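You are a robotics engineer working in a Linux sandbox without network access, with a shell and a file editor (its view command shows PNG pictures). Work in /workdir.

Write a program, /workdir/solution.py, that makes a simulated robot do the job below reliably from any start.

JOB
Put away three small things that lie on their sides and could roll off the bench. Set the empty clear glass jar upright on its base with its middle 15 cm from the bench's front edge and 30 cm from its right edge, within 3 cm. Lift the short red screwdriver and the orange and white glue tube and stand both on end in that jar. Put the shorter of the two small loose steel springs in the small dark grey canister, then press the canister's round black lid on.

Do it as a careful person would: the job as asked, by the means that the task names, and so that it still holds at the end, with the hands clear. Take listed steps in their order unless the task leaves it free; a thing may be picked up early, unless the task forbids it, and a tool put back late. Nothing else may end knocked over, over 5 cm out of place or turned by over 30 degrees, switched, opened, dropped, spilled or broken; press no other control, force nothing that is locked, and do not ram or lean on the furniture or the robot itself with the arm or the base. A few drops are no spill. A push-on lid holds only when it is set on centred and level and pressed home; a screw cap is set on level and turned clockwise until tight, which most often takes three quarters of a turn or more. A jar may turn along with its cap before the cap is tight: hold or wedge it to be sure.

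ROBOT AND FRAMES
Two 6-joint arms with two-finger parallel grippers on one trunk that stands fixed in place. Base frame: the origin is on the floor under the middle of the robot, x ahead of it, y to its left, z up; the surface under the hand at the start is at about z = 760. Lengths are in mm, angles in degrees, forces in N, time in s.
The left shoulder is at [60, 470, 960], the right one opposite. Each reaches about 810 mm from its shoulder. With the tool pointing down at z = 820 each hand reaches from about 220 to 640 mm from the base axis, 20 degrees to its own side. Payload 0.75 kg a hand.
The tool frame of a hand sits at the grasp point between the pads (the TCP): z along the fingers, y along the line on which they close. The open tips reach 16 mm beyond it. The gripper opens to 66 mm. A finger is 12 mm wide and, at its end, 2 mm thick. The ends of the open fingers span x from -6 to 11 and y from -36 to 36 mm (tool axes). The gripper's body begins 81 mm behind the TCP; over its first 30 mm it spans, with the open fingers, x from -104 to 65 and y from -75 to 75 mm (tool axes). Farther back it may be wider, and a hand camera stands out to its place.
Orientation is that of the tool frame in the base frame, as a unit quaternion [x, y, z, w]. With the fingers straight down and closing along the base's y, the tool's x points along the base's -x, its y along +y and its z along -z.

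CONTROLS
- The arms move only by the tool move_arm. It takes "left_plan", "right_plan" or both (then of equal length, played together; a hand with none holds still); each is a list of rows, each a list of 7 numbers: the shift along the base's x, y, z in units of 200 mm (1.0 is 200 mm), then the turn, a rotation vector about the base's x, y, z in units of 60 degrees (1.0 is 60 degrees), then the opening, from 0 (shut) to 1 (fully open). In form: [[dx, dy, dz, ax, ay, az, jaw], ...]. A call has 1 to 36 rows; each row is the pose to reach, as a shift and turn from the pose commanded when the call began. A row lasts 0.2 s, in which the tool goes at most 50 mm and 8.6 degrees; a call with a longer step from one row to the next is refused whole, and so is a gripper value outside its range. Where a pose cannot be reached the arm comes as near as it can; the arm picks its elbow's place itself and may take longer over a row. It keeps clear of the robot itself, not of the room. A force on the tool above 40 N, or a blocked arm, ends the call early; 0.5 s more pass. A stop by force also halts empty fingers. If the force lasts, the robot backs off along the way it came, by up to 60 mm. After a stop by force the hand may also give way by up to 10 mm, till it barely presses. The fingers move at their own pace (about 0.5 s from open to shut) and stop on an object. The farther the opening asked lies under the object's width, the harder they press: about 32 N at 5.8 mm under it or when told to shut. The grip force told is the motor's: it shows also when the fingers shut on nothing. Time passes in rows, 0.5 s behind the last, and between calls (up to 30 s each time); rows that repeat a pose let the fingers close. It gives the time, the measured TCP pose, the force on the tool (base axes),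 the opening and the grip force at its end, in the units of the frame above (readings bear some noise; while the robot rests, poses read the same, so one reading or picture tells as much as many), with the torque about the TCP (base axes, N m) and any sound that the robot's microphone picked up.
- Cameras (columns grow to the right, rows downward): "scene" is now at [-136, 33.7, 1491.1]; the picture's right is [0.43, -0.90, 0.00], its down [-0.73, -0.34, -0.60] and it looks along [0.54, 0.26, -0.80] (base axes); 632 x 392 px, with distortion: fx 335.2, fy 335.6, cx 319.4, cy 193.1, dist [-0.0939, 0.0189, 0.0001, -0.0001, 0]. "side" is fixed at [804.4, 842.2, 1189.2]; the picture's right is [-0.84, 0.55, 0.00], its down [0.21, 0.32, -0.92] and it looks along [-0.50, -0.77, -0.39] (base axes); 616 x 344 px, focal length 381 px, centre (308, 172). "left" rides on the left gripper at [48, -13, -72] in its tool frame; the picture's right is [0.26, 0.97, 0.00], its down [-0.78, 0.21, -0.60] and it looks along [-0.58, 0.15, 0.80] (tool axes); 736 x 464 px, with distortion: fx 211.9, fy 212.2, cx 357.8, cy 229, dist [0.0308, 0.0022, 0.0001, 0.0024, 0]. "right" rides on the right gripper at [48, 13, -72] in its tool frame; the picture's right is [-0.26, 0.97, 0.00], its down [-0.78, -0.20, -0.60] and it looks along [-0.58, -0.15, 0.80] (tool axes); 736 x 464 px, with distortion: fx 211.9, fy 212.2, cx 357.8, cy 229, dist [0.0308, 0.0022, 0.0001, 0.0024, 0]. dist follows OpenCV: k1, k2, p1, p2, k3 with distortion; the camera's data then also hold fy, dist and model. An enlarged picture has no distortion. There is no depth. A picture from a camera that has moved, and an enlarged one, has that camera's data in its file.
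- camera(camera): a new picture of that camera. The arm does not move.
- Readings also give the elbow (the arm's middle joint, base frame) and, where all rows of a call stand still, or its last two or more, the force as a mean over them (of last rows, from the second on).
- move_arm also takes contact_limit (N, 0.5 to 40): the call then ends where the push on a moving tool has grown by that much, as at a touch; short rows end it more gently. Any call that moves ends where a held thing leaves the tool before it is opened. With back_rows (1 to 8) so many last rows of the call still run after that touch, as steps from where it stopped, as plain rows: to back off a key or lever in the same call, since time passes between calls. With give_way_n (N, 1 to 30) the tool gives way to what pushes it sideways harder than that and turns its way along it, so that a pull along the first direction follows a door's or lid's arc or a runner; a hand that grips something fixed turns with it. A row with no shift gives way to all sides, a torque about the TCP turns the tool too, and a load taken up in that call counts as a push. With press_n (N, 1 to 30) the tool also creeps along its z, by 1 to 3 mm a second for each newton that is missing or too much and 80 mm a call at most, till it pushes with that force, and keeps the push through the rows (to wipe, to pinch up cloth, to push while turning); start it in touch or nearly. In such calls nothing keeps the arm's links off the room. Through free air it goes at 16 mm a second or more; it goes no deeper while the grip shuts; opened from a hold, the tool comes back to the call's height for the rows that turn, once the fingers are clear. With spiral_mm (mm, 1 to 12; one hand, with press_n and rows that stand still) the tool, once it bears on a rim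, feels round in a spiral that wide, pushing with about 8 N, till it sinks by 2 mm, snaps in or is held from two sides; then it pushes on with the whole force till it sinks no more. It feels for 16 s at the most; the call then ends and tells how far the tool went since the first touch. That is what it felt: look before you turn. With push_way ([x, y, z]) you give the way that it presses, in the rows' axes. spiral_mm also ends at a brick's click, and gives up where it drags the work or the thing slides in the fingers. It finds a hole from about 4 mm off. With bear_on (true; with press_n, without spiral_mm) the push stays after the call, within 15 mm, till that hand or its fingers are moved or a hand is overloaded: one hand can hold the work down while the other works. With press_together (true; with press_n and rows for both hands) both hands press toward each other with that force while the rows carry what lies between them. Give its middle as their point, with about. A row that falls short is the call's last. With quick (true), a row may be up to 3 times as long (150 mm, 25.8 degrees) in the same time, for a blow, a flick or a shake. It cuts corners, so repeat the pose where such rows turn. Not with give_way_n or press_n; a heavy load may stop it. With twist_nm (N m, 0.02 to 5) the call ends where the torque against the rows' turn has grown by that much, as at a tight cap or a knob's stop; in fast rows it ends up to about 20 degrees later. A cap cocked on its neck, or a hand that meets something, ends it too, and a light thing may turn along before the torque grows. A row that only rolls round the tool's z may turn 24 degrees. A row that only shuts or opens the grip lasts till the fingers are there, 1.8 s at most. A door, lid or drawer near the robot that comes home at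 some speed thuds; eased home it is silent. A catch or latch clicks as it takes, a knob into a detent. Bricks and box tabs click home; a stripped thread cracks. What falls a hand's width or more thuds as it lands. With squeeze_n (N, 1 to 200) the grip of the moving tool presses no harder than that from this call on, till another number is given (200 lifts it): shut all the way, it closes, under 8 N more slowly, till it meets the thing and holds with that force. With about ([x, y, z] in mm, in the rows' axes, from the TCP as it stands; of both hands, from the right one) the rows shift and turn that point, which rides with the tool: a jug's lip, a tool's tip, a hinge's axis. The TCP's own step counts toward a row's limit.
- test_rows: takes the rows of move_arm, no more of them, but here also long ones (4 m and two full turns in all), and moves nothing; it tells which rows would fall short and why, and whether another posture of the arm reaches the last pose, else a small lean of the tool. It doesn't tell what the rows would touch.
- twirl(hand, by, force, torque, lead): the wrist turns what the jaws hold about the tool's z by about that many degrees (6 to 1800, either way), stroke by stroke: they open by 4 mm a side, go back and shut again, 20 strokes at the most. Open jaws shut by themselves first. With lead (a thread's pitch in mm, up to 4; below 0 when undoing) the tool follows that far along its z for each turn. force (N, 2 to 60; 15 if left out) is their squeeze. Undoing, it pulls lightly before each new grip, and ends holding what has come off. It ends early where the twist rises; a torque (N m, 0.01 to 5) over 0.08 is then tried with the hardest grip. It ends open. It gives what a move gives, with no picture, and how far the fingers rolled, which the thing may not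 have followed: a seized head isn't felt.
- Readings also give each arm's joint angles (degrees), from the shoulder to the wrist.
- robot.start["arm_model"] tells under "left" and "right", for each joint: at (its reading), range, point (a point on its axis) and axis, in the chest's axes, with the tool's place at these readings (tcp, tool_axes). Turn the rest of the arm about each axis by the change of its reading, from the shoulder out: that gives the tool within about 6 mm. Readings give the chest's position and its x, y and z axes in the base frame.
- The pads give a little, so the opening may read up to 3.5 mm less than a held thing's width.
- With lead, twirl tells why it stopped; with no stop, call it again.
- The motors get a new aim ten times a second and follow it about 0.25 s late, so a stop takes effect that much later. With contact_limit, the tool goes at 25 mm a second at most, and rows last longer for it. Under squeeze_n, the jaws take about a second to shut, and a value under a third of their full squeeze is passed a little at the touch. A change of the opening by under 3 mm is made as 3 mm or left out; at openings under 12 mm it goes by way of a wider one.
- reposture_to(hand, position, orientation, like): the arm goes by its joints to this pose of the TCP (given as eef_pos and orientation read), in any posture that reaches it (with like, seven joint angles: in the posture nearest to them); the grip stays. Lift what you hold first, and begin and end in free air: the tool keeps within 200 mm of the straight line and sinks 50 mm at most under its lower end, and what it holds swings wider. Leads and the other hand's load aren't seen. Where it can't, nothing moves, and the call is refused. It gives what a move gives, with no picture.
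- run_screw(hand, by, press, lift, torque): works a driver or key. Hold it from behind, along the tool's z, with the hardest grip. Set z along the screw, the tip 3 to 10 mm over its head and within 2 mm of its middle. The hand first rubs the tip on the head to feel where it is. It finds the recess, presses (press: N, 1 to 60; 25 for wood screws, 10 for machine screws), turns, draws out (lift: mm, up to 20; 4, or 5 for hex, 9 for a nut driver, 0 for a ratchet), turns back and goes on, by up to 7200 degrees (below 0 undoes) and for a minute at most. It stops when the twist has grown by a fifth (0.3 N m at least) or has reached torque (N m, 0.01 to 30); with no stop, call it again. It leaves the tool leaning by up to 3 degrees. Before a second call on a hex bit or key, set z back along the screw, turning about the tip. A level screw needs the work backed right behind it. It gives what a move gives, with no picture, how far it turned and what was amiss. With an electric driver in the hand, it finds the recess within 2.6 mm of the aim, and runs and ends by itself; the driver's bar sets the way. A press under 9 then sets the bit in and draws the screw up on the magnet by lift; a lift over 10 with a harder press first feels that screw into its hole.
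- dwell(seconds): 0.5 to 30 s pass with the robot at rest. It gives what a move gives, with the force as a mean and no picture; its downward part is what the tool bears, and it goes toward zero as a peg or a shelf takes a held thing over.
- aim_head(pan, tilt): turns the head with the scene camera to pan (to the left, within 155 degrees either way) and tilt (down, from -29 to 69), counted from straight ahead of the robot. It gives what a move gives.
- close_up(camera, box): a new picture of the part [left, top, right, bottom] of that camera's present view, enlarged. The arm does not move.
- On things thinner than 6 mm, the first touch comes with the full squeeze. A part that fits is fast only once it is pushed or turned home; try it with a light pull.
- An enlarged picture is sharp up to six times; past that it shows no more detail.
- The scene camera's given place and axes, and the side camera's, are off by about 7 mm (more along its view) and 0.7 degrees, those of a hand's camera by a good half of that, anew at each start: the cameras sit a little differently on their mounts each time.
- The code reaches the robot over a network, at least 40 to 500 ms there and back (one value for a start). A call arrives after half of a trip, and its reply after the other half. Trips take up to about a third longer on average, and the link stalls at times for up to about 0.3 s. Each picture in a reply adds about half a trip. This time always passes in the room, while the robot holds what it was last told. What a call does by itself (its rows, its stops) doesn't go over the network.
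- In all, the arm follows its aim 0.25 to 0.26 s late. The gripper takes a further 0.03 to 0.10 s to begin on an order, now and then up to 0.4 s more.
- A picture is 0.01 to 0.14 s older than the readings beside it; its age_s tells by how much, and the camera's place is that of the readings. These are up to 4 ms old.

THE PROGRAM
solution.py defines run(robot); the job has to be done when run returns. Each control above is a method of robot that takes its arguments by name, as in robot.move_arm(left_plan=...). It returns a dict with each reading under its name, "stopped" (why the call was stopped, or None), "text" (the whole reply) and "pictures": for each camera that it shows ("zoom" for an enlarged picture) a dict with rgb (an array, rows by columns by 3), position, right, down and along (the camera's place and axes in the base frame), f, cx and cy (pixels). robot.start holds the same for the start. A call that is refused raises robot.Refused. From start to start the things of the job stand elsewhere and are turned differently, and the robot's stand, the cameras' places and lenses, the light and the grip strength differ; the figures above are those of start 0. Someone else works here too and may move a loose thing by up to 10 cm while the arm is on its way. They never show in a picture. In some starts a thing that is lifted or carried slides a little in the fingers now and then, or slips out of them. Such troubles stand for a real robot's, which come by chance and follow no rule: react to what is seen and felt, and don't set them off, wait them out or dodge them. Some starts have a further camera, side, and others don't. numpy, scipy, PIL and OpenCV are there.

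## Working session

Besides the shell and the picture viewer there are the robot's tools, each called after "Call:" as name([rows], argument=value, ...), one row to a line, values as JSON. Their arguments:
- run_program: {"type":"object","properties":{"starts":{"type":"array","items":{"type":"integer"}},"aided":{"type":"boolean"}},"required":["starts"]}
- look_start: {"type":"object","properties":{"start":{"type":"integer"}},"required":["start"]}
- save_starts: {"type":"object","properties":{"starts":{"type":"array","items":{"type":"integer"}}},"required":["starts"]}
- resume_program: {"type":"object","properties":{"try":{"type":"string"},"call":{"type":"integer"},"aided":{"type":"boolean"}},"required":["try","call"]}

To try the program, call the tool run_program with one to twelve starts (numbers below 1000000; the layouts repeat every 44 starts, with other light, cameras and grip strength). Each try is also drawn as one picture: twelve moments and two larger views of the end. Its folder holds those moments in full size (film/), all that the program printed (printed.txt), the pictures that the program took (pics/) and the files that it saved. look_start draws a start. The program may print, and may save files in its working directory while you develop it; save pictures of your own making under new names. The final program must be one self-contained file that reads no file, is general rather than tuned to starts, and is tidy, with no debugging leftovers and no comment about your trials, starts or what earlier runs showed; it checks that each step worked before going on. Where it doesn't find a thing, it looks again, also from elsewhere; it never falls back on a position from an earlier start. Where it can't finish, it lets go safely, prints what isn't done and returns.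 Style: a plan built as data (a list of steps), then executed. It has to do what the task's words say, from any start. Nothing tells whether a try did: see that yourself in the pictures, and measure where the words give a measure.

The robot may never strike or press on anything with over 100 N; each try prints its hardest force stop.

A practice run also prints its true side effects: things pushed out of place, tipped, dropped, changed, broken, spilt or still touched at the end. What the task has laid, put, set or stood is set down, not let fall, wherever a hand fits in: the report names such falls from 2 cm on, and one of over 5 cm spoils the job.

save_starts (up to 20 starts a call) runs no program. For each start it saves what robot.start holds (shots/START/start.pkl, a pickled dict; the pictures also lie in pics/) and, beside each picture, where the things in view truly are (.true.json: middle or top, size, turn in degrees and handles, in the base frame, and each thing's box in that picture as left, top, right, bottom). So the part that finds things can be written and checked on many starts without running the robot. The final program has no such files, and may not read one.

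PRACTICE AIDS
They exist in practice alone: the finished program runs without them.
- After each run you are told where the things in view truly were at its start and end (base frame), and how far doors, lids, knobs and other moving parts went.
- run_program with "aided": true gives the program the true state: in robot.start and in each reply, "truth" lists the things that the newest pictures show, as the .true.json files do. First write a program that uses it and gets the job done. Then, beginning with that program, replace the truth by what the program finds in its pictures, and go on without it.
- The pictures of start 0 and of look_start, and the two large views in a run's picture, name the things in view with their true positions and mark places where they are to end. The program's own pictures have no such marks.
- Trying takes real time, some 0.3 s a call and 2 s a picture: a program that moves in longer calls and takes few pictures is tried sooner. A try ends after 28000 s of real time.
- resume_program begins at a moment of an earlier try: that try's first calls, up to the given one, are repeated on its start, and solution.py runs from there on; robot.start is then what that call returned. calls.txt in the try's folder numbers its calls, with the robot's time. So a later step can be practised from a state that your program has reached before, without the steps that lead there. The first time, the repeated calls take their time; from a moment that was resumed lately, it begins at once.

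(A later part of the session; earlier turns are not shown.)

```bash
cd /workdir && cut -c1-230 runs/016_start0/notes.txt | grep -v settle
```

```text
0 == look over the bench
76 spot glass jar [([381.0, -64.0], 0.71), ([647.0, -118.0], 0.38), ([538.0, 1.0], 0.34)] [390.0, -63.0, 792.0] tilt 0
76 spot canister [([233.0, -22.0], 0.46), ([506.0, 350.0], 0.3), ([310.0, -113.0], 0.29)] [239.0, -21.0, 784.0] tilt 0
76 spot canister lid [([311.0, -112.0], 0.75), ([546.0, 395.0], 0.41), ([532.0, -2.0], 0.38)] [320.0, -110.0, 763.0] tilt 0
76 spot screwdriver [([575.0, 398.0], 0.49), ([546.0, 397.0], 0.24), ([524.0, 391.0], 0.23)] [582.0, 403.0, 770.0] tilt 83
76 spot glue tube [([577.0, 437.0], 0.48), ([584.0, 420.0], 0.23), ([562.0, 476.0], 0.18)] [585.0, 439.0, 767.0] tilt 90
76 == set the jar at its place
76 carry the jar cost 11.0 left (30, -1) [(25, 34), (48, 31)]
79 refit glass jar 0.45 by [0.9 0.4 0. ] vs truth [-7.9, -0.6, 0.5] tilt 0/0
83 grip glass jar gap 3.9 of 4 31.4 force [ 0.6 -2.7  7.5]
83 find a way for the jar cost 6.6 left (18, 0) [(26, 75), (39, 83), (50, 39)]
87 down [ 0.6 -0.6  1.3] [ 1.7 -1.7  8.8]
91 refit glass jar 0.43 by [ 1.6 -0.7 -1.4] vs truth [-5.6, -0.9, 0.5] tilt 0/0
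91 == stand the screwdriver in the jar
91 take the screwdriver cost 40 None None None
91 take the screwdriver cost 3.1 left (10, -7) [(31, 17)]
91 reach into the glass jar cost 10.6 right (33,) [(28, 60)]
92 take the screwdriver cost 3.1 left (10, -7) [(31, 17)]
94 refit screwdriver 0.33 by [-2.3  0.1  0. ] vs truth [-9.0, -4.4, 0.2] tilt 84/83
96 refit screwdriver 0.28 by [3.6 0.1 0. ] vs truth [-5.4, -4.2, 0.2] tilt 84/83
112 spot screwdriver [([575.0, 399.0], 0.47), ([546.0, 397.0], 0.25), ([436.0, 464.0], 0.23)] [582.0, 403.0, 770.0] tilt 83
112 take the screwdriver cost 3.0 left (10, -7) [(31, 18)]
114 refit screwdriver 0.34 by [-1.7 -0.2  0. ] vs truth [-8.9, -4.5, 0.2] tilt 84/83
116 refit screwdriver 0.27 by [3.7 0.6 0. ] vs truth [-5.3, -4.0, 0.2] tilt 84/83
132 spot screwdriver [([575.0, 399.0], 0.47), ([546.0, 397.0], 0.25), ([435.0, 464.0], 0.23)] [582.0, 403.0, 770.0] tilt 83
132 take the screwdriver cost 3.5 left (10, -7) [(31, 17)]
134 refit screwdriver 0.3 by [1.4 0.  0. ] vs truth [-5.7, -4.1, 0.2] tilt 84/83
136 refit screwdriver 0.29 by [ 0.4 -0.4  0. ] vs truth [-5.3, -4.4, 0.2] tilt 84/83
139 down [-0.  -0.8  0.2] [ 5.1 -0.6  6.5]
140 grip screwdriver gap 19.2 of 17.2 32.0 force [11.3 -2.3  8. ]
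141 pass the screwdriver on cost 1.0 left [(34, 60)]
147 inspect screwdriver 0.27 [-1.6  4.5 -1.8] 6.5 gap 18.9 vs truth [-7.5, -0.5, -3.0] tilt 43/142
152 inspect screwdriver 0.25 [-0.7  0.3 -0.5] 0.7 gap 18.9 vs truth [-7.0, -0.2, -2.7] tilt 44/142
154 grip screwdriver gap 4.2 of 5.4 32.2 force [ -7.5 -11.    4.6]
159 inspect screwdriver 0.31 [ 0.9 -2.1 -0.6] 4.4 gap 4.2 vs truth [-6.1, -2.9, -3.5] tilt 39/142
159 reach into the glass jar cost 0.6 right (62, 0) [(29, 57)]
162 refit glass jar 0.42 by [1.8 0.2 0. ] vs truth [-3.8, -0.7, 0.5] tilt 0/0
162 reach into the glass jar cost 0.7 right (62, 0) [(29, 57)]
165 inspect screwdriver 0.25 [ 1.4 -1.4  1.3] -0.2 gap 4.2 vs truth [-7.5, -3.9, -0.4] tilt 1/179
166 refit glass jar 0.32 by [-2.9  0.5  0. ] vs truth [-6.7, -0.2, 0.5] tilt 0/0
166 reach into the glass jar cost 0.9 right (63, 0) [(29, 55)]
172 down [-0.7  0.3 -0.3] [-2.  -1.8  5.2]
173 held [356.0, 93.0, 811.0] tilt 179 vessel [361.0, 98.0, 792.0] tilt 0
176 after [355.0, 92.0, 811.0] tilt 180 vessel [361.0, 98.0, 792.0] tilt 0
176 == stand the glue tube in the jar
176 take the glue tube cost 40 None None None
176 take the glue tube cost 3.4 left (5, 7) [(29, 18)]
176 reach into the glass jar cost 23.0 left (12,) [(34, 43)]
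176 take the glue tube cost 3.4 left (5, 7) [(29, 18)]
177 take the glue tube cost 3.4 left (5, 7) [(29, 18)]
180 refit glue tube 0.5 by [0.6 1.3 0. ] vs truth [-7.4, -0.7, 0.5] tilt 90/90
182 refit glue tube 0.48 by [0.  0.4 0. ] vs truth [-7.4, -0.2, 0.5] tilt 90/90
186 down [ 0.1  0.  -2. ] [5.4 0.3 5.6]
187 grip glue tube gap 12.9 of 15.0 18.4 force [2.8 0.8 8.9]
188 lay the glue tube down cost 15.6 left [(26, 30)]
193 down [0.1 0.3 0.7] [ 1.4 -0.2  7.5]
197 take the glue tube cost 0.8 right (15, 0) [(30, 24)]
200 refit glue tube 0.49 by [-0.7  2.5  0. ] vs truth [-12.7, -4.5, 0.5] tilt 90/90
202 refit glue tube 0.47 by [-1.1 -0.3  0. ] vs truth [-13.8, -4.8, 0.5] tilt 90/90
205 down [ 0.7  1.2 -1.6] [ -5.6 -12.7   4.7]
206 grip glue tube gap 12.9 of 15.0 18.4 force [ -5.6 -11.9   4.6]
207 pass the glue tube on cost 1.0 right [(49, 41)]
213 inspect glue tube 0.34 [1.4 1.6 1.4] 0.9 gap 12.9 vs truth [-7.0, -5.3, -5.2] tilt 48/132
218 inspect glue tube 0.34 [-0.6  0.5  0.4] -1.0 gap 12.9 vs truth [-7.3, -5.4, -5.0] tilt 47/132
222 grip glue tube gap 12.9 of 15.0 18.8 force [ 4.6 -4.1  0.2]
227 inspect glue tube 0.37 [-0.2 -0.7 -1.2] -0.4 gap 12.9 vs truth [-7.2, -5.1, -4.1] tilt 48/132
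227 reach into the glass jar cost 0.0 left (57, 0) [(35, 44)]
230 refit glass jar 0.58 by [ 0.2 -1.7  0. ] vs truth [-6.5, -1.9, 0.5] tilt 0/0
230 reach into the glass jar cost 0.0 left (51, 0) [(35, 44)]
234 inspect glue tube 0.3 [-1.   0.3  1.5] 1.9 gap 12.9 vs truth [-5.3, -2.3, -6.6] tilt 1/179
235 refit glass jar 0.58 by [-0.1 -0.2  0. ] vs truth [-6.6, -2.1, 0.5] tilt 0/0
235 reach into the glass jar cost 0.0 left (51, 0) [(34, 44)]
238 down [-0.1 -0.1 -1.3] [ 0.3 -2.7  6.2]
239 held [369.0, 108.0, 798.0] tilt 177 vessel [361.0, 98.0, 792.0] tilt 0
242 after [370.0, 109.0, 795.0] tilt 180 vessel [361.0, 98.0, 792.0] tilt 0
242 == put the short spring in the canister
242 spot short spring [([586.0, 498.0], 0.41), ([579.0, 300.0], 0.36), ([595.0, 277.0], 0.33)] [586.0, 304.0, 764.0] tilt 90
242 look at the short spring cost 1.0 left () [(40, 112)]
244 refit short spring 0.24 by [14.2 19.5  0. ] vs truth [13.7, 213.0, 0.3] tilt 90/90
244 look at the short spring cost 1.0 left () [(36, 117)]
246 refit short spring 0.43 by [0.7 0.  0. ] vs truth [-6.3, -3.5, 0.3] tilt 90/90
246 take the short spring cost 40 None None None
246 take the short spring cost 11.7 left (5, 0) [(21, 19)]
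246 reach into the canister cost 1.6 right (12,) [(41, 60)]
247 take the short spring cost 11.7 left (5, 0) [(21, 19)]
249 refit short spring 0.38 by [-0.4 -2.2  0. ] vs truth [-6.7, -5.7, 0.3] tilt 90/90
251 refit short spring 0.36 by [-1.  -0.8  0. ] vs truth [-7.7, -6.5, 0.3] tilt 90/90
255 down [-0.7  0.5 -4.6] [ 7.7 -3.5  3.7]
256 grip short spring gap 6.9 of 8.6 26.0 force [-9.5  3.5  5.6]
257 pass the short spring on cost 0.4 left [(48, 86)]
263 inspect short spring 0.31 [ 3.1 -0.1 -1.1] -2.4 gap 6.9 vs truth [-6.7, -2.5, -2.5] tilt 36/143
267 inspect short spring 0.29 [ 0.1  0.1 -0.3] -1.1 gap 6.9 vs truth [-6.0, -2.6, -3.4] tilt 35/143
270 grip short spring gap 6.9 of 8.6 25.4 force [-3.1 -3.   0.9]
275 inspect short spring 0.24 [-0.   0.7 -0.4] -2.4 gap 6.9 vs truth [-6.6, -1.8, -3.7] tilt 38/143
275 reach into the canister cost 0.0 right (69, 0) [(42, 59)]
278 refit canister 0.54 by [-1.9 -0.7  0. ] vs truth [-8.1, -1.7, 0.5] tilt 0/0
278 reach into the canister cost 0.0 right (69, 0) [(42, 59)]
281 inspect short spring 0.28 [ 1.1 -0.6  0.8] 3.9 gap 6.9 vs truth [-8.4, -3.0, -1.6] tilt 4/179
282 refit canister 0.55 by [-0.3 -0.2  0. ] vs truth [-8.5, -1.9, 0.5] tilt 0/0
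282 reach into the canister cost 0.0 right (69, 0) [(44, 57)]
285 down [ 0.2 -0.6 -0.9] [1.1 0.9 4.8]
286 held [239.0, -21.0, 798.0] tilt 177 vessel [239.0, -21.0, 784.0] tilt 0
289 after [237.0, -24.0, 777.0] tilt 180 vessel [237.0, -26.0, 784.0] tilt 0
289 == press the lid on the canister
289 bring the lid to the canister cost 0.0 right (0, 0) [(36, 41), (35, 63)]
292 refit canister lid 0.54 by [-0.7 -1.   0. ] vs truth [-9.7, -2.6, 0.5] tilt 0/0
294 refit canister lid 0.53 by [-0.3 -0.7  0. ] vs truth [-10.0, -3.3, 0.5] tilt 0/0
296 down [ 1.2  1.  -2.6] [-7.3 -9.4  5.1]
297 grip canister lid gap 34.8 of 35.4 18.0 force [ -7.4 -10.8   5.4]
300 refit canister 0.48 by [-1.1 -1.1  0. ] vs truth [-7.6, 2.1, 0.5] tilt 0/0
305 before [237.0, -21.0, 818.0] tilt 0 vessel [237.0, -26.0, 784.0] tilt 0
306 t: 465.0
left_eef_pos: [333.3, 506.9, 1065.9]
left_orientation: [0.01, 1.0, 0.017, 0.002]
left_contact_force: [-1.9, -0.2, -2.6]
left_mean force: [-2.79, -0.46, -0.32]
left_torque: [0.02, -0.42, -0.03]
left_finger_gap: 21.0
left_finger_force: 0.0
left_joint angles: [-6.2, -16.1, 0.0, 106.0, -2.0, 89.7, -7.5]
left_elbow: [34.0, 466.9, 1265.3]
right_eef_pos: [232.1, -3.6, 791.1]
right_orientation: [ [-0.9 -4.3 34.9]
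307 pressed [238.0, -17.0, 812.0] tilt 52 vessel [233.0, -33.0, 785.0] tilt 0
310 after [248.0, 27.0, 763.0] tilt 180 vessel [233.0, -33.0, 784.0] tilt 0
```

View /workdir/runs/016_start0/film.png

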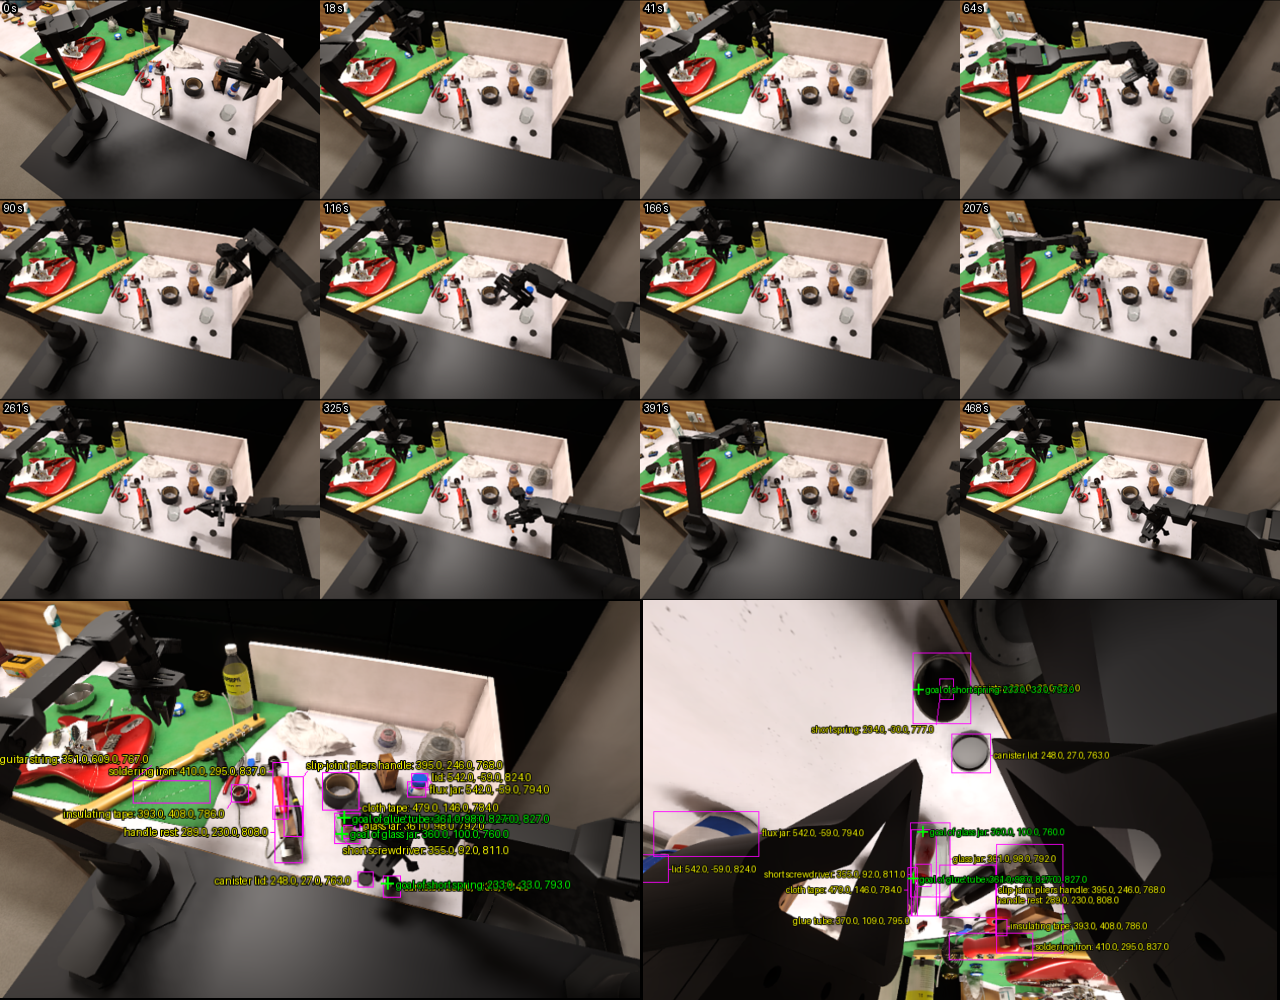

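```bash
cd /workdir && for s in 7 4 11; do echo "--- $s"; cut -c1-200 runs/016_start$s/notes.txt | grep -v -e settle -e 'cost' | tail -n +6; done
```

```text
--- 7
76 spot glue tube [([583.0, 499.0], 0.48), ([590.0, 482.0], 0.25), ([573.0, 514.0], 0.18)] [585.0, 489.0, 767.0] tilt 90
76 == set the jar at its place
79 refit glass jar 0.5 by [ 1.4 -1.   0. ] vs truth [6.1, 4.5, 0.5] tilt 0/0
83 grip glass jar gap 4.7 of 4 33.1 force [-3.4  4.5  5. ]
87 down [ 0.3  1.  -0.4] [ 3.9 -3.3  7.3]
91 refit glass jar 0.45 by [ 0.  -0.6 -0.3] vs truth [5.7, 3.1, 0.5] tilt 0/0
91 == stand the screwdriver in the jar
94 refit screwdriver 0.46 by [0.1 0.1 0. ] vs truth [-0.0, 6.9, 0.2] tilt 84/83
96 refit screwdriver 0.43 by [-0.2 -0.4  0. ] vs truth [-0.3, 6.5, 0.2] tilt 84/83
101 down [-0.4 -0.9  2.4] [ 5.4 -0.5  5.4]
102 grip screwdriver gap 20.2 of 17.2 32.6 force [ 8.1 -0.5  7. ]
107 down [-0.6  1.8 -0.1] [-5.2  9.7  6.6]
114 refit screwdriver 0.28 by [-0.9  2.3  0. ] vs truth [5.1, 1.3, 0.2] tilt 84/83
124 spot screwdriver [([294.0, 24.0], 0.55), ([271.0, -26.0], 0.26), ([281.0, -2.0], 0.24)] [290.0, 23.0, 770.0] tilt 83
126 refit screwdriver 0.3 by [-0.3  1.1  0. ] vs truth [4.2, 2.6, 0.2] tilt 84/83
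128 refit screwdriver 0.29 by [ 0.1 -0.4  0. ] vs truth [4.3, 2.3, 0.2] tilt 84/83
132 down [ 0.3 -1.2 -0.1] [3.  5.  5.7]
133 grip screwdriver gap 19.8 of 17.2 33.9 force [3.6 5.  7. ]
140 inspect screwdriver 0.3 [-0.8  1.6 -0. ] 0.4 gap 19.7 vs truth [4.5, 4.3, 0.3] tilt 52/127
144 inspect screwdriver 0.27 [-0.2  0.5 -0.1] -0.4 gap 19.7 vs truth [5.6, 4.4, 0.7] tilt 52/127
148 grip screwdriver gap 4.0 of 5.4 32.8 force [10.3 -8.9  0.1]
153 inspect screwdriver 0.26 [-0.3 -1.7 -0.9] 2.2 gap 4.0 vs truth [4.7, 5.6, -0.1] tilt 49/127
156 refit glass jar 0.56 by [-1.   0.2  0. ] vs truth [4.7, 3.3, 0.5] tilt 0/0
161 inspect screwdriver 0.19 [0.1 1.8 1. ] -5.0 gap 4.0 vs truth [4.7, 3.8, 2.9] tilt 5/177
162 refit glass jar 0.52 by [ 0.  -0.1  0. ] vs truth [4.8, 3.2, 0.5] tilt 0/0
167 down [1.1 0.  2.4] [ 2.1 -0.9 11. ]
168 held [363.0, 159.0, 811.0] tilt 179 vessel [370.0, 151.0, 792.0] tilt 0
171 after [362.0, 159.0, 811.0] tilt 180 vessel [370.0, 151.0, 792.0] tilt 0
171 == stand the glue tube in the jar
174 refit glue tube 0.5 by [ 0.9 -0.6  0. ] vs truth [-1.1, 9.4, 0.5] tilt 90/90
176 refit glue tube 0.47 by [ 0.2 -0.2  0. ] vs truth [-0.9, 9.2, 0.5] tilt 90/90
181 down [3.2 1.2 7.7] [ 3.7  0.  15.1]
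--- 4
76 spot glue tube [([632.0, 442.0], 0.53), ([640.0, 425.0], 0.25), ([628.0, 459.0], 0.2)] [635.0, 439.0, 767.0] tilt 90
76 == set the jar at its place
79 refit glass jar 0.4 by [ 1.2 -0.2  0. ] vs truth [0.4, 0.6, 0.5] tilt 0/0
82 grip glass jar gap 5.0 of 4 33.5 force [-4.  -2.4  3.1]
86 down [ 0.  -0.9  0.9] [ 1.4 -0.4  6.3]
90 refit glass jar 0.45 by [-1.5  0.9  0.4] vs truth [-1.6, -0.4, 0.5] tilt 0/0
90 == stand the screwdriver in the jar
94 refit screwdriver 0.36 by [-1.8  0.2  0. ] vs truth [-2.4, 0.7, 0.2] tilt 84/83
96 refit screwdriver 0.32 by [-0.2 -0.8  0. ] vs truth [-2.7, -0.0, 0.2] tilt 84/83
100 down [ 0.9 -1.  -0.8] [-5.5  0.8  4.4]
101 grip screwdriver gap 21.0 of 17.2 33.3 force [-10.9   0.3   5.4]
--- 11
76 spot glue tube [([590.0, 488.0], 0.46), ([597.0, 471.0], 0.22), ([586.0, 505.0], 0.19)] [585.0, 489.0, 767.0] tilt 90
76 == set the jar at its place
79 refit glass jar 0.57 by [1.3 0.6 0. ] vs truth [1.9, -2.7, 0.5] tilt 0/0
83 grip glass jar gap 3.2 of 4 24.5 force [ 5.8 -7.6  8.1]
87 down [ 0.2 -0.5 -1.7] [ 1.9 -3.6  5.1]
91 refit glass jar 0.49 by [ 0.6 -0.1 -0.5] vs truth [3.1, -3.0, 0.5] tilt 0/0
91 == stand the screwdriver in the jar
94 refit screwdriver 0.4 by [-1.2 -0.2  0. ] vs truth [5.2, -4.1, 0.2] tilt 84/83
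97 refit screwdriver 0.35 by [ 1.4 -0.1  0. ] vs truth [6.6, -4.2, 0.2] tilt 84/83
102 down [-0.7 -1.2  1.9] [4.3 0.4 5.1]
103 grip screwdriver gap 20.2 of 17.2 24.8 force [-9.  -0.6  4.6]
108 down [ 2.5 -0.1  2.5] [ 1.7 -6.7  7.8]
115 refit screwdriver 0.29 by [-0.5 -0.   0. ] vs truth [-0.2, -2.1, 0.2] tilt 84/83
118 refit screwdriver 0.28 by [-0.3 -0.1  0. ] vs truth [-0.5, -2.3, 0.2] tilt 84/83
128 spot screwdriver [([293.0, 16.0], 0.57), ([283.0, -14.0], 0.26), ([273.0, -33.0], 0.23)] [292.0, 19.0, 770.0] tilt 83
130 refit screwdriver 0.3 by [-0.8  0.5  0. ] vs truth [0.1, -2.6, 0.2] tilt 84/83
132 refit screwdriver 0.27 by [-0.7  0.1  0. ] vs truth [-0.6, -2.5, 0.2] tilt 84/83
142 spot screwdriver [([293.0, 16.0], 0.56), ([283.0, -15.0], 0.26), ([273.0, -34.0], 0.23)] [292.0, 19.0, 770.0] tilt 83
144 refit screwdriver 0.29 by [-1.   0.3  0. ] vs truth [-0.1, -2.8, 0.2] tilt 84/83
146 refit screwdriver 0.28 by [-0.3  0.7  0. ] vs truth [-0.4, -2.1, 0.2] tilt 84/83
156 spot screwdriver [([293.0, 16.0], 0.56), ([283.0, -14.0], 0.26), ([273.0, -33.0], 0.23)] [292.0, 19.0, 770.0] tilt 83
158 refit screwdriver 0.29 by [-0.8  0.6  0. ] vs truth [0.1, -2.6, 0.2] tilt 84/83
160 refit screwdriver 0.27 by [-0.6  0.3  0. ] vs truth [-0.5, -2.3, 0.2] tilt 84/83
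170 spot screwdriver [([293.0, 16.0], 0.56), ([283.0, -15.0], 0.25), ([273.0, -35.0], 0.23)] [292.0, 19.0, 770.0] tilt 83
```

```bash
cd /workdir && for s in 24 36; do echo "--- $s"; cut -c1-260 runs/016_start$s/notes.txt | grep -v -e settle -e 'take the.*cost' -e '^left_' | tail -n +6; done
```

```text
--- 24
76 spot glue tube [([638.0, 438.0], 0.47), ([646.0, 421.0], 0.21), ([629.0, 454.0], 0.19)] [635.0, 439.0, 767.0] tilt 90
76 == set the jar at its place
76 carry the jar cost 24.3 right (40, 1) [(32, 30), (19, 40)]
79 refit glass jar 0.4 by [ 2.8 -0.5  0. ] vs truth [2.7, -3.0, 0.5] tilt 0/0
84 grip glass jar gap 5.5 of 4 19.5 force [-0.9 -2.   5. ]
84 find a way for the jar cost 17.0 right (18, 0) [(34, 51), (29, 100), (21, 56)]
88 down [-0.3  0.8  0.7] [2.3 7.  7.6]
92 refit glass jar 0.41 by [-1.9 -0.5  0.3] vs truth [1.6, -2.6, 0.5] tilt 0/0
92 == stand the screwdriver in the jar
92 reach into the glass jar cost 16.6 right (42,) [(26, 58)]
96 refit screwdriver 0.4 by [-0.6 -0.5  0. ] vs truth [4.3, -4.0, 0.2] tilt 84/83
98 refit screwdriver 0.38 by [ 0.5 -0.1  0. ] vs truth [4.8, -4.2, 0.2] tilt 84/83
101 down [ 0.5  0.1 -0.5] [-19.7   1.2   6.5]
102 grip screwdriver gap 20.1 of 17.2 20.0 force [-2.8  1.2  6.6]
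103 pass the screwdriver on cost 1.0 left [(38, 51)]
109 inspect screwdriver 0.28 [ 0.9 -0.7 -1.2] 2.3 gap 19.9 vs truth [1.5, -1.0, 0.5] tilt 35/146
114 inspect screwdriver 0.26 [-0.4 -0.1 -0.4] 0.5 gap 19.9 vs truth [1.1, -0.7, 0.3] tilt 35/146
117 grip screwdriver gap 4.4 of 5.4 19.8 force [ 1.7  0.1 -3.1]
122 inspect screwdriver 0.29 [ 0.3 -2.  -1.7] 2.3 gap 4.2 vs truth [2.1, -3.0, 0.5] tilt 33/147
122 reach into the glass jar cost 3.6 right (57, 0) [(26, 55)]
125 refit glass jar 0.42 by [1.9 2.4 0. ] vs truth [3.5, -0.2, 0.5] tilt 0/0
125 reach into the glass jar cost 4.3 right (57, 0) [(25, 55)]
129 inspect screwdriver 0.26 [ 1.1  0.5 -0.4] -0.4 gap 4.2 vs truth [1.7, -4.2, 2.5] tilt 0/180
130 refit glass jar 0.43 by [-2.5 -2.9  0. ] vs truth [1.0, -3.0, 0.5] tilt 0/0
130 reach into the glass jar cost 3.7 right (57, 0) [(26, 55)]
137 down [ 0.2 -1.1  1.8] [3.9 4.2 5.3]
138 held [412.0, 88.0, 811.0] tilt 180 vessel [419.0, 97.0, 792.0] tilt 0
141 after [411.0, 88.0, 811.0] tilt 180 vessel [419.0, 97.0, 792.0] tilt 0
141 == stand the glue tube in the jar
141 reach into the glass jar cost 26.5 left (12,) [(26, 43)]
145 refit glue tube 0.5 by [1.4 1.3 0. ] vs truth [5.9, -1.7, 0.5] tilt 90/90
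147 refit glue tube 0.49 by [-1.4  0.5  0. ] vs truth [4.5, -1.2, 0.5] tilt 90/90
154 down [ 0.7 -0.4 -0.1] [-4.   0.7  7. ]
155 grip glue tube gap 13.7 of 15.0 20.3 force [-12.3  -0.5   5.3]
156 lay the glue tube down cost 21.9 left [(29, 39)]
162 down [ 0.9 -1.4  1.1] [-0.3  1.9  4.8]
169 refit glue tube 0.47 by [ 1.2 -2.2  0. ] vs truth [-2.8, -4.2, 0.5] tilt 90/90
171 refit glue tube 0.47 by [-0.5 -0.6  0. ] vs truth [-3.3, -4.8, 0.5] tilt 90/90
174 down [ 0.8  1.2 -0.2] [ -8.4 -13.3   8.8]
175 grip glue tube gap 12.9 of 15.0 19.7 force [-0.5 -3.7  6.6]
176 pass the glue tube on cost 1.0 right [(43, 44)]
182 inspect glue tube 0.3 [ 2.8 -2.1 -1.8] -1.0 gap 12.9 vs truth [1.7, -5.0, -1.8] tilt 49/131
186 inspect glue tube 0.35 [-0.4 -0.3 -0.1] 1.5 gap 12.9 vs truth [1.8, -5.5, -1.8] tilt 51/131
192 grip glue tube gap 12.9 of 15.0 19.9 force [ 6.6 -6.4  0.7]
197 inspect glue tube 0.35 [ 1.2  0.8 -0.8] 1.8 gap 12.9 vs truth [1.0, -5.3, -1.5] tilt 49/131
197 reach into the glass jar cost 4.3 left (60, 0) [(25, 41)]
200 refit glass jar 0.52 by [1.1 1.3 0. ] vs truth [2.2, -1.7, 0.5] tilt 0/0
200 reach into the glass jar cost 4.0 left (59, 0) [(26, 41)]
205 inspect glue tube 0.28 [1.6 3.4 1.9] -11.2 gap 12.9 vs truth [2.1, -2.4, -2.2] tilt 12/167
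206 refit glass jar 0.24 by [  0.2 -12.8   0. ] vs truth [14.4, 2.5, 0.5] tilt 0/0
206 reach into the glass jar cost 1.5 left (59, 0) [(28, 47)]
216 down [ 2.5 -3.1 16.9] [-4.4  3.8  1.9]
217 held [430.0, 107.0, 812.0] tilt 178 vessel [409.0, 75.0, 793.0] tilt 0
220 after [433.0, 108.0, 791.0] tilt 180 vessel [407.0, 76.0, 792.0] tilt 0
220 == put the short spring in the canister
220 spot short spring [([639.0, 300.0], 0.45), ([388.0, 385.0], 0.38), ([660.0, 270.0], 0.37)] [636.0, 304.0, 764.0] tilt 90
220 look at the short spring cost 2.5 left () [(34, 86)]
222 refit short spring 0.47 by [1.5 0.7 0. ] vs truth [4.3, -3.3, 0.3] tilt 90/90
222 reach into the canister cost 21.6 left (12,) [(45, 20)]
225 refit short spring 0.37 by [ 0.5 -1.3  0. ] vs truth [4.9, -4.6, 0.3] tilt 90/90
229 refit short spring 0.3 by [-2.9 -1.4  0. ] vs truth [2.0, -6.0, 0.3] tilt 90/90
233 down [ 0.4 -0.5 -0.4] [ 6.6 -2.3  9.4]
234 grip short spring gap 7.2 of 8.6 16.1 force [12.  -4.4 10.4]
235 lay the short spring down cost 27.1 left [(23, 46)]
238 down [ 1.  -0.4  1.2] [-7.3 13.5  5.5]
245 refit short spring 0.42 by [ 4.1 -0.3  0. ] vs truth [1.1, -3.3, 0.3] tilt 90/90
247 refit short spring 0.38 by [0.3 0.  0. ] vs truth [1.4, -3.3, 0.3] tilt 90/90
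251 down [ 0.1  0.2 -0.3] [ 1.4  3.5 12.5]
252 grip short spring gap 7.2 of 8.6 15.6 force [-3.3 -8.9 10.5]
253 pass the short spring on cost 1.0 right [(43, 30)]
259 inspect short spring 0.29 [ 0.6 -0.1 -1.6] -0.8 gap 7.0 vs truth [0.5, -1.7, 1.0] tilt 44/136
265 inspect short spring 0.32 [ 0.  0. -0.] -1.9 gap 7.0 vs truth [0.5, -0.7, 1.0] tilt 42/136
269 grip short spring gap 7.0 of 8.6 16.2 force [12.  -7.6  0.4]
274 inspect short spring 0.31 [-1.   3.6 -1.2] 1.5 gap 7.0 vs truth [0.7, -4.1, 1.6] tilt 41/136
274 reach into the canister cost 0.5 left (-50, 0) [(46, 18)]
277 refit canister 0.4 by [ 0.3 -0.8  0. ] vs truth [2.3, -3.3, 0.5] tilt 0/0
277 reach into the canister cost 0.4 left (-50, 0) [(46, 19)]
280 inspect short spring 0.25 [ 0.2 -4.3  1.4] 1.8 gap 7.0 vs truth [2.0, -0.3, 0.2] tilt 2/176
281 refit canister 0.41 by [0.1 0.3 0. ] vs truth [2.4, -3.0, 0.5] tilt 0/0
281 reach into the canister cost 1.3 left (-50, 0) [(46, 17)]
284 down [-0.5  0.3 -0.6] [ 1.3 -1.3  5.8]
285 held [350.0, 119.0, 797.0] tilt 175 vessel [349.0, 121.0, 785.0] tilt 0
288 after [349.0, 119.0, 777.0] tilt 180 vessel [347.0, 122.0, 784.0] tilt 0
288 == press the lid on the canister
288 bring the lid to the canister cost 25.8 right (35, 0) [(40, 43), (21, 52)]
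292 refit canister lid 0.64 by [0.7 0.5 0. ] vs truth [0.2, -2.5, 0.5] tilt 0/0
295 refit canister lid 0.63 by [-1.1 -1.2  0. ] vs truth [-0.9, -3.7, 0.5] tilt 0/0
297 down [1.8 0.9 0.5] [ -8.2 -10.3  14.6]
298 grip canister lid gap 38.2 of 35.4 0.1 force [ 3.1  4.7 -0.9]
299 lost canister lid 34.4 38.2 [ 369.2 -115.4  849.1]
--- 36
76 spot glue tube [([590.0, 494.0], 0.5), ([597.0, 477.0], 0.24), ([585.0, 512.0], 0.17)] [585.0, 489.0, 767.0] tilt 90
76 == set the jar at its place
76 carry the jar cost 4.8 left (20, -1) [(29, 39), (50, 43)]
79 refit glass jar 0.58 by [ 1.  -0.8  0. ] vs truth [8.9, 0.5, 0.5] tilt 0/0
82 grip glass jar gap 3.6 of 4 33.1 force [ 4.4 -4.6  6.8]
82 find a way for the jar cost 3.8 left (18, 0) [(31, 78), (42, 102), (51, 50)]
86 down [-0.6  1.3 -1.6] [ 1.2 -0.4  7.7]
90 refit glass jar 0.47 by [-0.1 -0.1 -0.4] vs truth [8.5, 0.7, 0.5] tilt 0/0
90 == stand the screwdriver in the jar
90 reach into the glass jar cost 20.8 left (12,) [(51, 48)]
93 refit screwdriver 0.48 by [ 0.  -0.2  0. ] vs truth [6.3, 2.3, 0.2] tilt 84/83
95 refit screwdriver 0.43 by [0. 0. 0.] vs truth [6.3, 2.3, 0.2] tilt 84/83
98 down [-0.2  0.   0.2] [4.  0.8 4.8]
99 grip screwdriver gap 19.7 of 17.2 33.6 force [4.  0.8 5.8]
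100 lay the screwdriver down cost 14.4 left [(28, 53)]
104 down [ 0.2 -0.7 -0.9] [  3.3 -10.    8.5]
111 refit screwdriver 0.38 by [-0.1 -0.9  0. ] vs truth [6.9, 1.1, 0.2] tilt 84/83
113 refit screwdriver 0.35 by [-0.3  0.5  0. ] vs truth [6.5, 1.7, 0.2] tilt 84/83
116 down [-0.3 -0.2 -0.3] [1.8 1.9 8.7]
117 grip screwdriver gap 19.3 of 17.2 32.9 force [ -4.  -10.3   5.3]
118 pass the screwdriver on cost 1.0 right [(41, 42)]
124 inspect screwdriver 0.26 [-2.1 -0.2  0.4] -1.1 gap 19.1 vs truth [6.9, 1.6, 2.1] tilt 51/127
128 inspect screwdriver 0.26 [-0.7  0.6  0.3] -0.0 gap 19.1 vs truth [7.6, 1.4, 2.2] tilt 51/127
134 grip screwdriver gap 4.1 of 5.4 32.9 force [ 8.1 -5.7 -2.7]
139 inspect screwdriver 0.25 [-2.6 -0.6 -1.1] -0.7 gap 4.0 vs truth [6.3, -0.1, 0.9] tilt 52/127
139 reach into the glass jar cost 0.0 left (-46, 0) [(51, 52)]
142 refit glass jar 0.59 by [-0.4 -0.1  0. ] vs truth [8.1, 0.6, 0.5] tilt 0/0
142 reach into the glass jar cost 0.0 left (-46, 0) [(52, 52)]
145 inspect screwdriver 0.21 [-0.4  1.7  1.4] -2.5 gap 4.0 vs truth [8.7, 0.1, 0.1] tilt 3/179
146 refit glass jar 0.56 by [-0.3  0.1  0. ] vs truth [7.8, 0.6, 0.5] tilt 0/0
146 reach into the glass jar cost 0.0 left (-46, 0) [(50, 57)]
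150 down [-0.3 -0.3  0.4] [ 2.  -1.6  7.2]
151 held [350.0, 159.0, 811.0] tilt 178 vessel [360.0, 150.0, 792.0] tilt 0
154 after [349.0, 160.0, 811.0] tilt 180 vessel [360.0, 150.0, 792.0] tilt 0
154 == stand the glue tube in the jar
154 reach into the glass jar cost 23.0 left (12,) [(45, 43)]
157 refit glue tube 0.49 by [1.5 2.2 0. ] vs truth [7.0, 3.7, 0.5] tilt 90/89
159 refit glue tube 0.47 by [-0.1  0.1  0. ] vs truth [6.9, 3.8, 0.5] tilt 90/89
162 down [ 0.1 -0.3  1.1] [ 2.1 -0.2 12.1]
163 grip glue tube gap 13.9 of 15.0 18.5 force [-1.3  0.1 12.2]
164 lay the glue tube down cost 14.6 left [(28, 51)]
167 down [0.7 0.3 1. ] [-0.7 -3.9  7.7]
174 refit glue tube 0.47 by [-1.4  1.4  0. ] vs truth [5.6, -0.6, 0.5] tilt 90/90
176 refit glue tube 0.43 by [0.3 0.4 0. ] vs truth [5.9, -0.2, 0.5] tilt 90/90
179 down [0.1 1.  2.4] [-3.8 -6.  13. ]
180 grip glue tube gap 13.0 of 15.0 19.6 force [ -6.3 -15.4  11.3]
181 pass the glue tube on cost 1.0 right [(42, 42)]
187 inspect glue tube 0.32 [-2.9 -1.4  0.8] -0.7 gap 13.0 vs truth [6.0, -3.1, -0.2] tilt 49/130
191 inspect glue tube 0.32 [ 0.4 -0.7  0.1] 1.3 gap 13.0 vs truth [6.9, -3.3, -0.4] tilt 51/130
193 grip glue tube gap 13.0 of 15.0 17.2 force [-4.5  4.2  3.3]
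198 inspect glue tube 0.37 [ 0.2  1.2 -1.2] -0.8 gap 13.0 vs truth [5.6, -4.1, 0.4] tilt 51/130
198 reach into the glass jar cost 0.0 left (-44, 0) [(45, 43)]
201 refit glass jar 0.59 by [-0.1 -0.1  0. ] vs truth [7.7, 0.6, 0.5] tilt 0/0
201 reach into the glass jar cost 0.0 left (-45, 0) [(45, 43)]
204 inspect glue tube 0.36 [-0.7 -1.5  1.3] 2.0 gap 13.0 vs truth [8.1, 0.7, -3.6] tilt 1/179
205 refit glass jar 0.58 by [-0.4  0.3  0. ] vs truth [7.3, 0.8, 0.5] tilt 0/0
205 reach into the glass jar cost 0.0 left (-45, 0) [(46, 42)]
210 down [-0.7 -0.  -0.6] [ 1.8 -2.4  5.6]
211 held [368.0, 140.0, 795.0] tilt 179 vessel [360.0, 150.0, 792.0] tilt 0
214 after [368.0, 140.0, 795.0] tilt 180 vessel [360.0, 150.0, 792.0] tilt 0
214 == put the short spring in the canister
214 spot short spring [([592.0, 356.0], 0.49), ([482.0, 475.0], 0.42), ([611.0, 335.0], 0.39)] [586.0, 354.0, 764.0] tilt 90
214 look at the short spring cost 1.0 left () [(36, 118)]
216 refit short spring 0.44 by [1.2 0.3 0. ] vs truth [7.5, 2.3, 0.3] tilt 90/90
216 reach into the canister cost 15.1 right (21,) [(37, 21)]
219 refit short spring 0.37 by [-0.4 -0.4  0. ] vs truth [7.1, 1.9, 0.3] tilt 90/90
221 refit short spring 0.37 by [-0.2  1.4  0. ] vs truth [6.9, 3.3, 0.3] tilt 90/90
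225 down [ 1.3 -0.9  1. ] [11.3 -3.3  9.9]
226 grip short spring gap 7.0 of 8.6 22.1 force [-8.6  2.6  8.3]
227 pass the short spring on cost 0.4 left [(51, 86)]
233 inspect short spring 0.32 [ 1.6  0.1 -1.5] -0.9 gap 7.0 vs truth [7.3, 0.1, 1.6] tilt 34/145
237 inspect short spring 0.39 [ 0.9  0.7 -0.5] -1.8 gap 7.0 vs truth [6.7, -1.0, 1.0] tilt 32/146
239 grip short spring gap 7.0 of 8.6 20.4 force [-8.1 -7.4  1.8]
244 inspect short spring 0.31 [-0.5  2.4  0.2] 1.0 gap 7.0 vs truth [6.0, 1.2, 1.4] tilt 31/146
244 reach into the canister cost 6.2 right (0, 0) [(37, 24)]
247 refit canister 0.56 by [-0.5 -0.8  0. ] vs truth [8.5, 1.2, 0.5] tilt 0/0
247 reach into the canister cost 6.2 right (0, 0) [(37, 24)]
250 inspect short spring 0.34 [ 0.5  0.1 -0.8] 1.0 gap 7.0 vs truth [6.1, 1.6, 2.0] tilt 0/175
251 refit canister 0.5 by [0.2 0.2 0. ] vs truth [8.8, 1.3, 0.5] tilt 0/0
251 reach into the canister cost 6.2 right (0, 0) [(37, 26)]
257 down [ 0.1 -1.5 -1.1] [0.8 1.6 7.5]
258 held [378.0, -88.0, 794.0] tilt 175 vessel [372.0, -87.0, 784.0] tilt 0
261 after [380.0, -90.0, 846.0] tilt 178 vessel [373.0, -88.0, 853.0] tilt 2
261 == press the lid on the canister
261 bring the lid to the canister cost 18.2 right (35, -30) [(38, 43), (43, 18)]
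264 refit canister lid 0.28 by [-10.7 -12.7   0. ] vs truth [-3.4, -12.7, 0.5] tilt 0/0
272 spot canister lid [([327.0, -59.0], 0.75), ([376.0, 115.0], 0.11), ([482.0, -136.0], 0.09)] [320.0, -60.0, 763.0] tilt 0
272 bring the lid to the canister cost 18.2 right (35, -30) [(38, 43), (43, 18)]
275 refit canister lid 0.27 by [ -8.5 -11.7   0. ] vs truth [-1.5, -11.0, 0.5] tilt 0/0
283 spot canister lid [([327.0, -59.0], 0.75), ([376.0, 110.0], 0.11), ([488.0, -116.0], 0.06)] [320.0, -60.0, 763.0] tilt 0
283 bring the lid to the canister cost 18.2 right (35, -30) [(38, 43), (43, 18)]
286 refit canister lid 0.21 by [0.5 1.5 0. ] vs truth [8.0, 2.5, 0.5] tilt 0/0
294 spot canister lid [([327.0, -59.0], 0.75), ([373.0, 110.0], 0.11), ([481.0, -136.0], 0.08)] [320.0, -60.0, 763.0] tilt 0
294 bring the lid to the canister cost 18.2 right (35, -30) [(38, 43), (43, 18)]
297 refit canister lid 0.22 by [0.9 1.6 0. ] vs truth [7.9, 2.4, 0.5] tilt 0/0
305 spot canister lid [([327.0, -59.0], 0.75), ([376.0, 110.0], 0.11), ([493.0, -136.0], 0.1)] [320.0, -60.0, 763.0] tilt 0
```

```bash
cd /workdir && cat off.py mont.py && ls runs/016_start11/ | head -40 && python3 mont.py v/m.png 2 800 runs/016_start11/fit_097_left.jpg runs/016_start11/fit_118_right.jpg runs/016_start0/fit_096_left.jpg runs/016_start4/fit_096_left.jpg
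```

```text
import pickle,glob,json,sys,time,cv2,numpy as np
from mont import mont
np.set_printoptions(precision=1,suppress=True,linewidth=200)
for f in sorted(glob.glob('/workdir/src/*.py')): exec(compile(open(f).read(),f,'exec'))
def loadlog(run):
    st,log=pickle.load(open(glob.glob(f'/workdir/runs/{run}/log.pkl')[0] if not run.endswith('/') else run+'log.pkl','rb'))
    for n,k,rep in log:
        for p in rep.get('pictures',{}).values(): p['rgb']=cv2.imdecode(p['rgb'],1)
    return st,log
class Fake:
    def __init__(s,st): s.start=st
def oldviews(run,start):
    st=pickle.load(open(f'shots/{start}/start.pkl','rb')); body=Body(Fake(st)); views=[]
    for f in sorted(glob.glob(f'runs/{run}/pics/*.json')):
        n=f.split('/')[-1][:-5]; c=n[4:]
        if n.startswith('000') or c=='scene': continue
        p=json.load(open(f)); p['rgb']=cv2.imread(f[:-4]+'png')[...,::-1]
        if c=='zoom': views.append(body.finish(p,'scene')); continue
        a=body.arms[c]; a.read(st); M=inverse(a.told)@View(st['pictures'][c],c).told
        T=View(p,c).told@inverse(M); a.joints=a.posture(T,-20); a.told=T; a.gap=66
        views.append(body.finish(p,c))
    return body,views
def replay(run,x=None):
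    """body + list of (call index, view) for every picture of a logged run"""
    st,log=loadlog(run); body=Body(Fake(st)); views=[]
    if x is not None: setnum(body,x)
    for i,(n,k,rep) in enumerate(log):
        if 'left_eef_pos' in rep:
            for a in body.arms.values(): a.read(rep)
        for c,p in rep.get('pictures',{}).items():
            if k['camera']=='side': continue
            v=body.finish(p,k['camera']); v.zoom=c=='zoom'; v.index=i; v.truth={t['name']:t for t in rep.get('truth') or []}
            if v.joints is not None: v.tool_told=body.arms[v.camera].told; v.gap=body.arms[v.camera].gap
            views.append(v)
    return body,views
def old006(run):
    L=pickle.load(open(f'runs/{run}/log.pkl','rb')); st=L[-1][2]; body=Body(Fake(st)); views=[]
    for tag,rd,rep in L[:-1]:
        for a in body.arms.values(): a.read(rd)
        h='left' if tag=='L' else 'right'; views.append(body.finish(rep['pictures'][h],h))
    return body,views
WORK=[('left',pose(facing(0),[582,403,775])),('left',pose(facing(-50,-30),[360,100,830])),('left',pose(facing(-50),[290,20,820])),('right',pose(facing(50),[320,-110,775])),('right',pose(facing(60),[290,20,820])),('right',pose(facing(60,30),[360,100,820]))]
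def setnum(body,x):
    for name,at in {'left':0,'right':14,'scene':20}.items():
        body.mounts[name]=x[at+8:at+14].copy()
        if name in body.arms: body.arms[name].offsets=x[at:at+8].copy()
def workposes(body,x):
    out=[]
    for h,T in WORK:
        setnum(body,x*0); q=body.arms[h].posture(T); setnum(body,x); out.append(body.arms[h].correction(q)@T)
    return out
def compare(body,x,ref):
    A,B=workposes(body,x),workposes(body,ref); d=[difference(a,b) for a,b in zip(A,B)]
    return 'pos '+str(np.array([np.linalg.norm(s) for s,_ in d]))+' z '+str(np.array([s[2] for s,_ in d]))+' rot '+str(np.array([np.degrees(np.linalg.norm(t)) for _,t in d]).round(2).tolist())+' mount '+str((x-ref)[11:14])+str((x-ref)[25:28])
def load(run):
    """calibrated views of a run built with the new wrapper"""
    c=pickle.load(open(f'/workdir/runs/{run}/cal.pkl','rb')); body,views=replay(run,np.array(c[1]))
    for v in views: body.locate(v)
    body.notes=c[2]
    return body,views
def draw(v,lines,scale=1,col=(0,255,255)):
    im=cv2.resize(v.rgb[...,::-1],None,fx=scale,fy=scale,interpolation=cv2.INTER_CUBIC) if isinstance(v,View) else v
    for P in lines:
        P=np.array(P,float); P=np.concatenate([np.linspace(a,b,12) for a,b in zip(P[:-1],P[1:])])
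        cv2.polylines(im,[np.int32(np.clip((v.project(P)+.5)*scale-.5,-9000,9000)*8)],False,col,1,cv2.LINE_AA,3)
    cv2.putText(im,f'{getattr(v,"index","")} {v.camera}',(3,14),0,0.5,(0,255,255),1)
    return im
def circle(c,r,z=None):
    a=np.linspace(0,2*np.pi,25); return np.c_[c[0]+r*np.cos(a),c[1]+r*np.sin(a),a*0+(c[2] if z is None else z)]
def whiten(views):
    g=plane_grid((240,640),(-140,420),TABLE,6)
    for v in views:
        p=v.sample(v.rgb,g)[v.sees(g)].astype(float)
        p=p[p.min(1)>0.6*p.max(1)] if len(p) else p
        v.gain=200/np.median(p[p.sum(1)>=np.percentile(p.sum(1),50)],0) if len(p)>20 else np.ones(3)
def dots(v,thing,m,a,im=None,scale=1):
    im=draw(v,[],scale) if im is None else im
    P,_,sh=thing.outline(m[None],a[None],v.place)
    for p in (v.project(P[0][sh[0]])+.5)*scale-.5: cv2.circle(im,tuple(np.int32(np.clip(p,-9000,9000)*8).tolist()),12,(0,255,255),-1,cv2.LINE_AA,3)
    return im
import sys,cv2,numpy as np
def mont(files,out,cols=2,w=736,label=True):
    ims=[]
    for f in files:
        im=cv2.imread(f) if isinstance(f,str) else f
        im=cv2.resize(im,(w,int(im.shape[0]*w/im.shape[1])),interpolation=cv2.INTER_AREA if im.shape[1]>w else cv2.INTER_CUBIC)
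        if label and isinstance(f,str): cv2.putText(im,f.split('/')[-1][:-4],(3,14),0,0.5,(0,255,255),1)
        ims.append(im)
    h=max(i.shape[0] for i in ims)
    ims=[np.pad(i,((0,h-i.shape[0]),(0,0),(0,0))) for i in ims]
    while len(ims)%cols: ims.append(ims[0]*0)
    cv2.imwrite(out,np.vstack([np.hstack(ims[i:i+cols]) for i in range(0,len(ims),cols)]))
if __name__=='__main__':
    mont(sys.argv[4:],sys.argv[1],int(sys.argv[2]),int(sys.argv[3]))
cal.pkl
calls.txt
film
film.png
fit_079_left.jpg
fit_091_left.jpg
fit_094_left.jpg
fit_097_left.jpg
fit_115_right.jpg
fit_118_right.jpg
fit_130_right.jpg
fit_132_right.jpg
fit_144_right.jpg
fit_146_right.jpg
fit_158_right.jpg
fit_160_right.jpg
log.pkl
notes.txt
pics
printed.txt
solution.py
```

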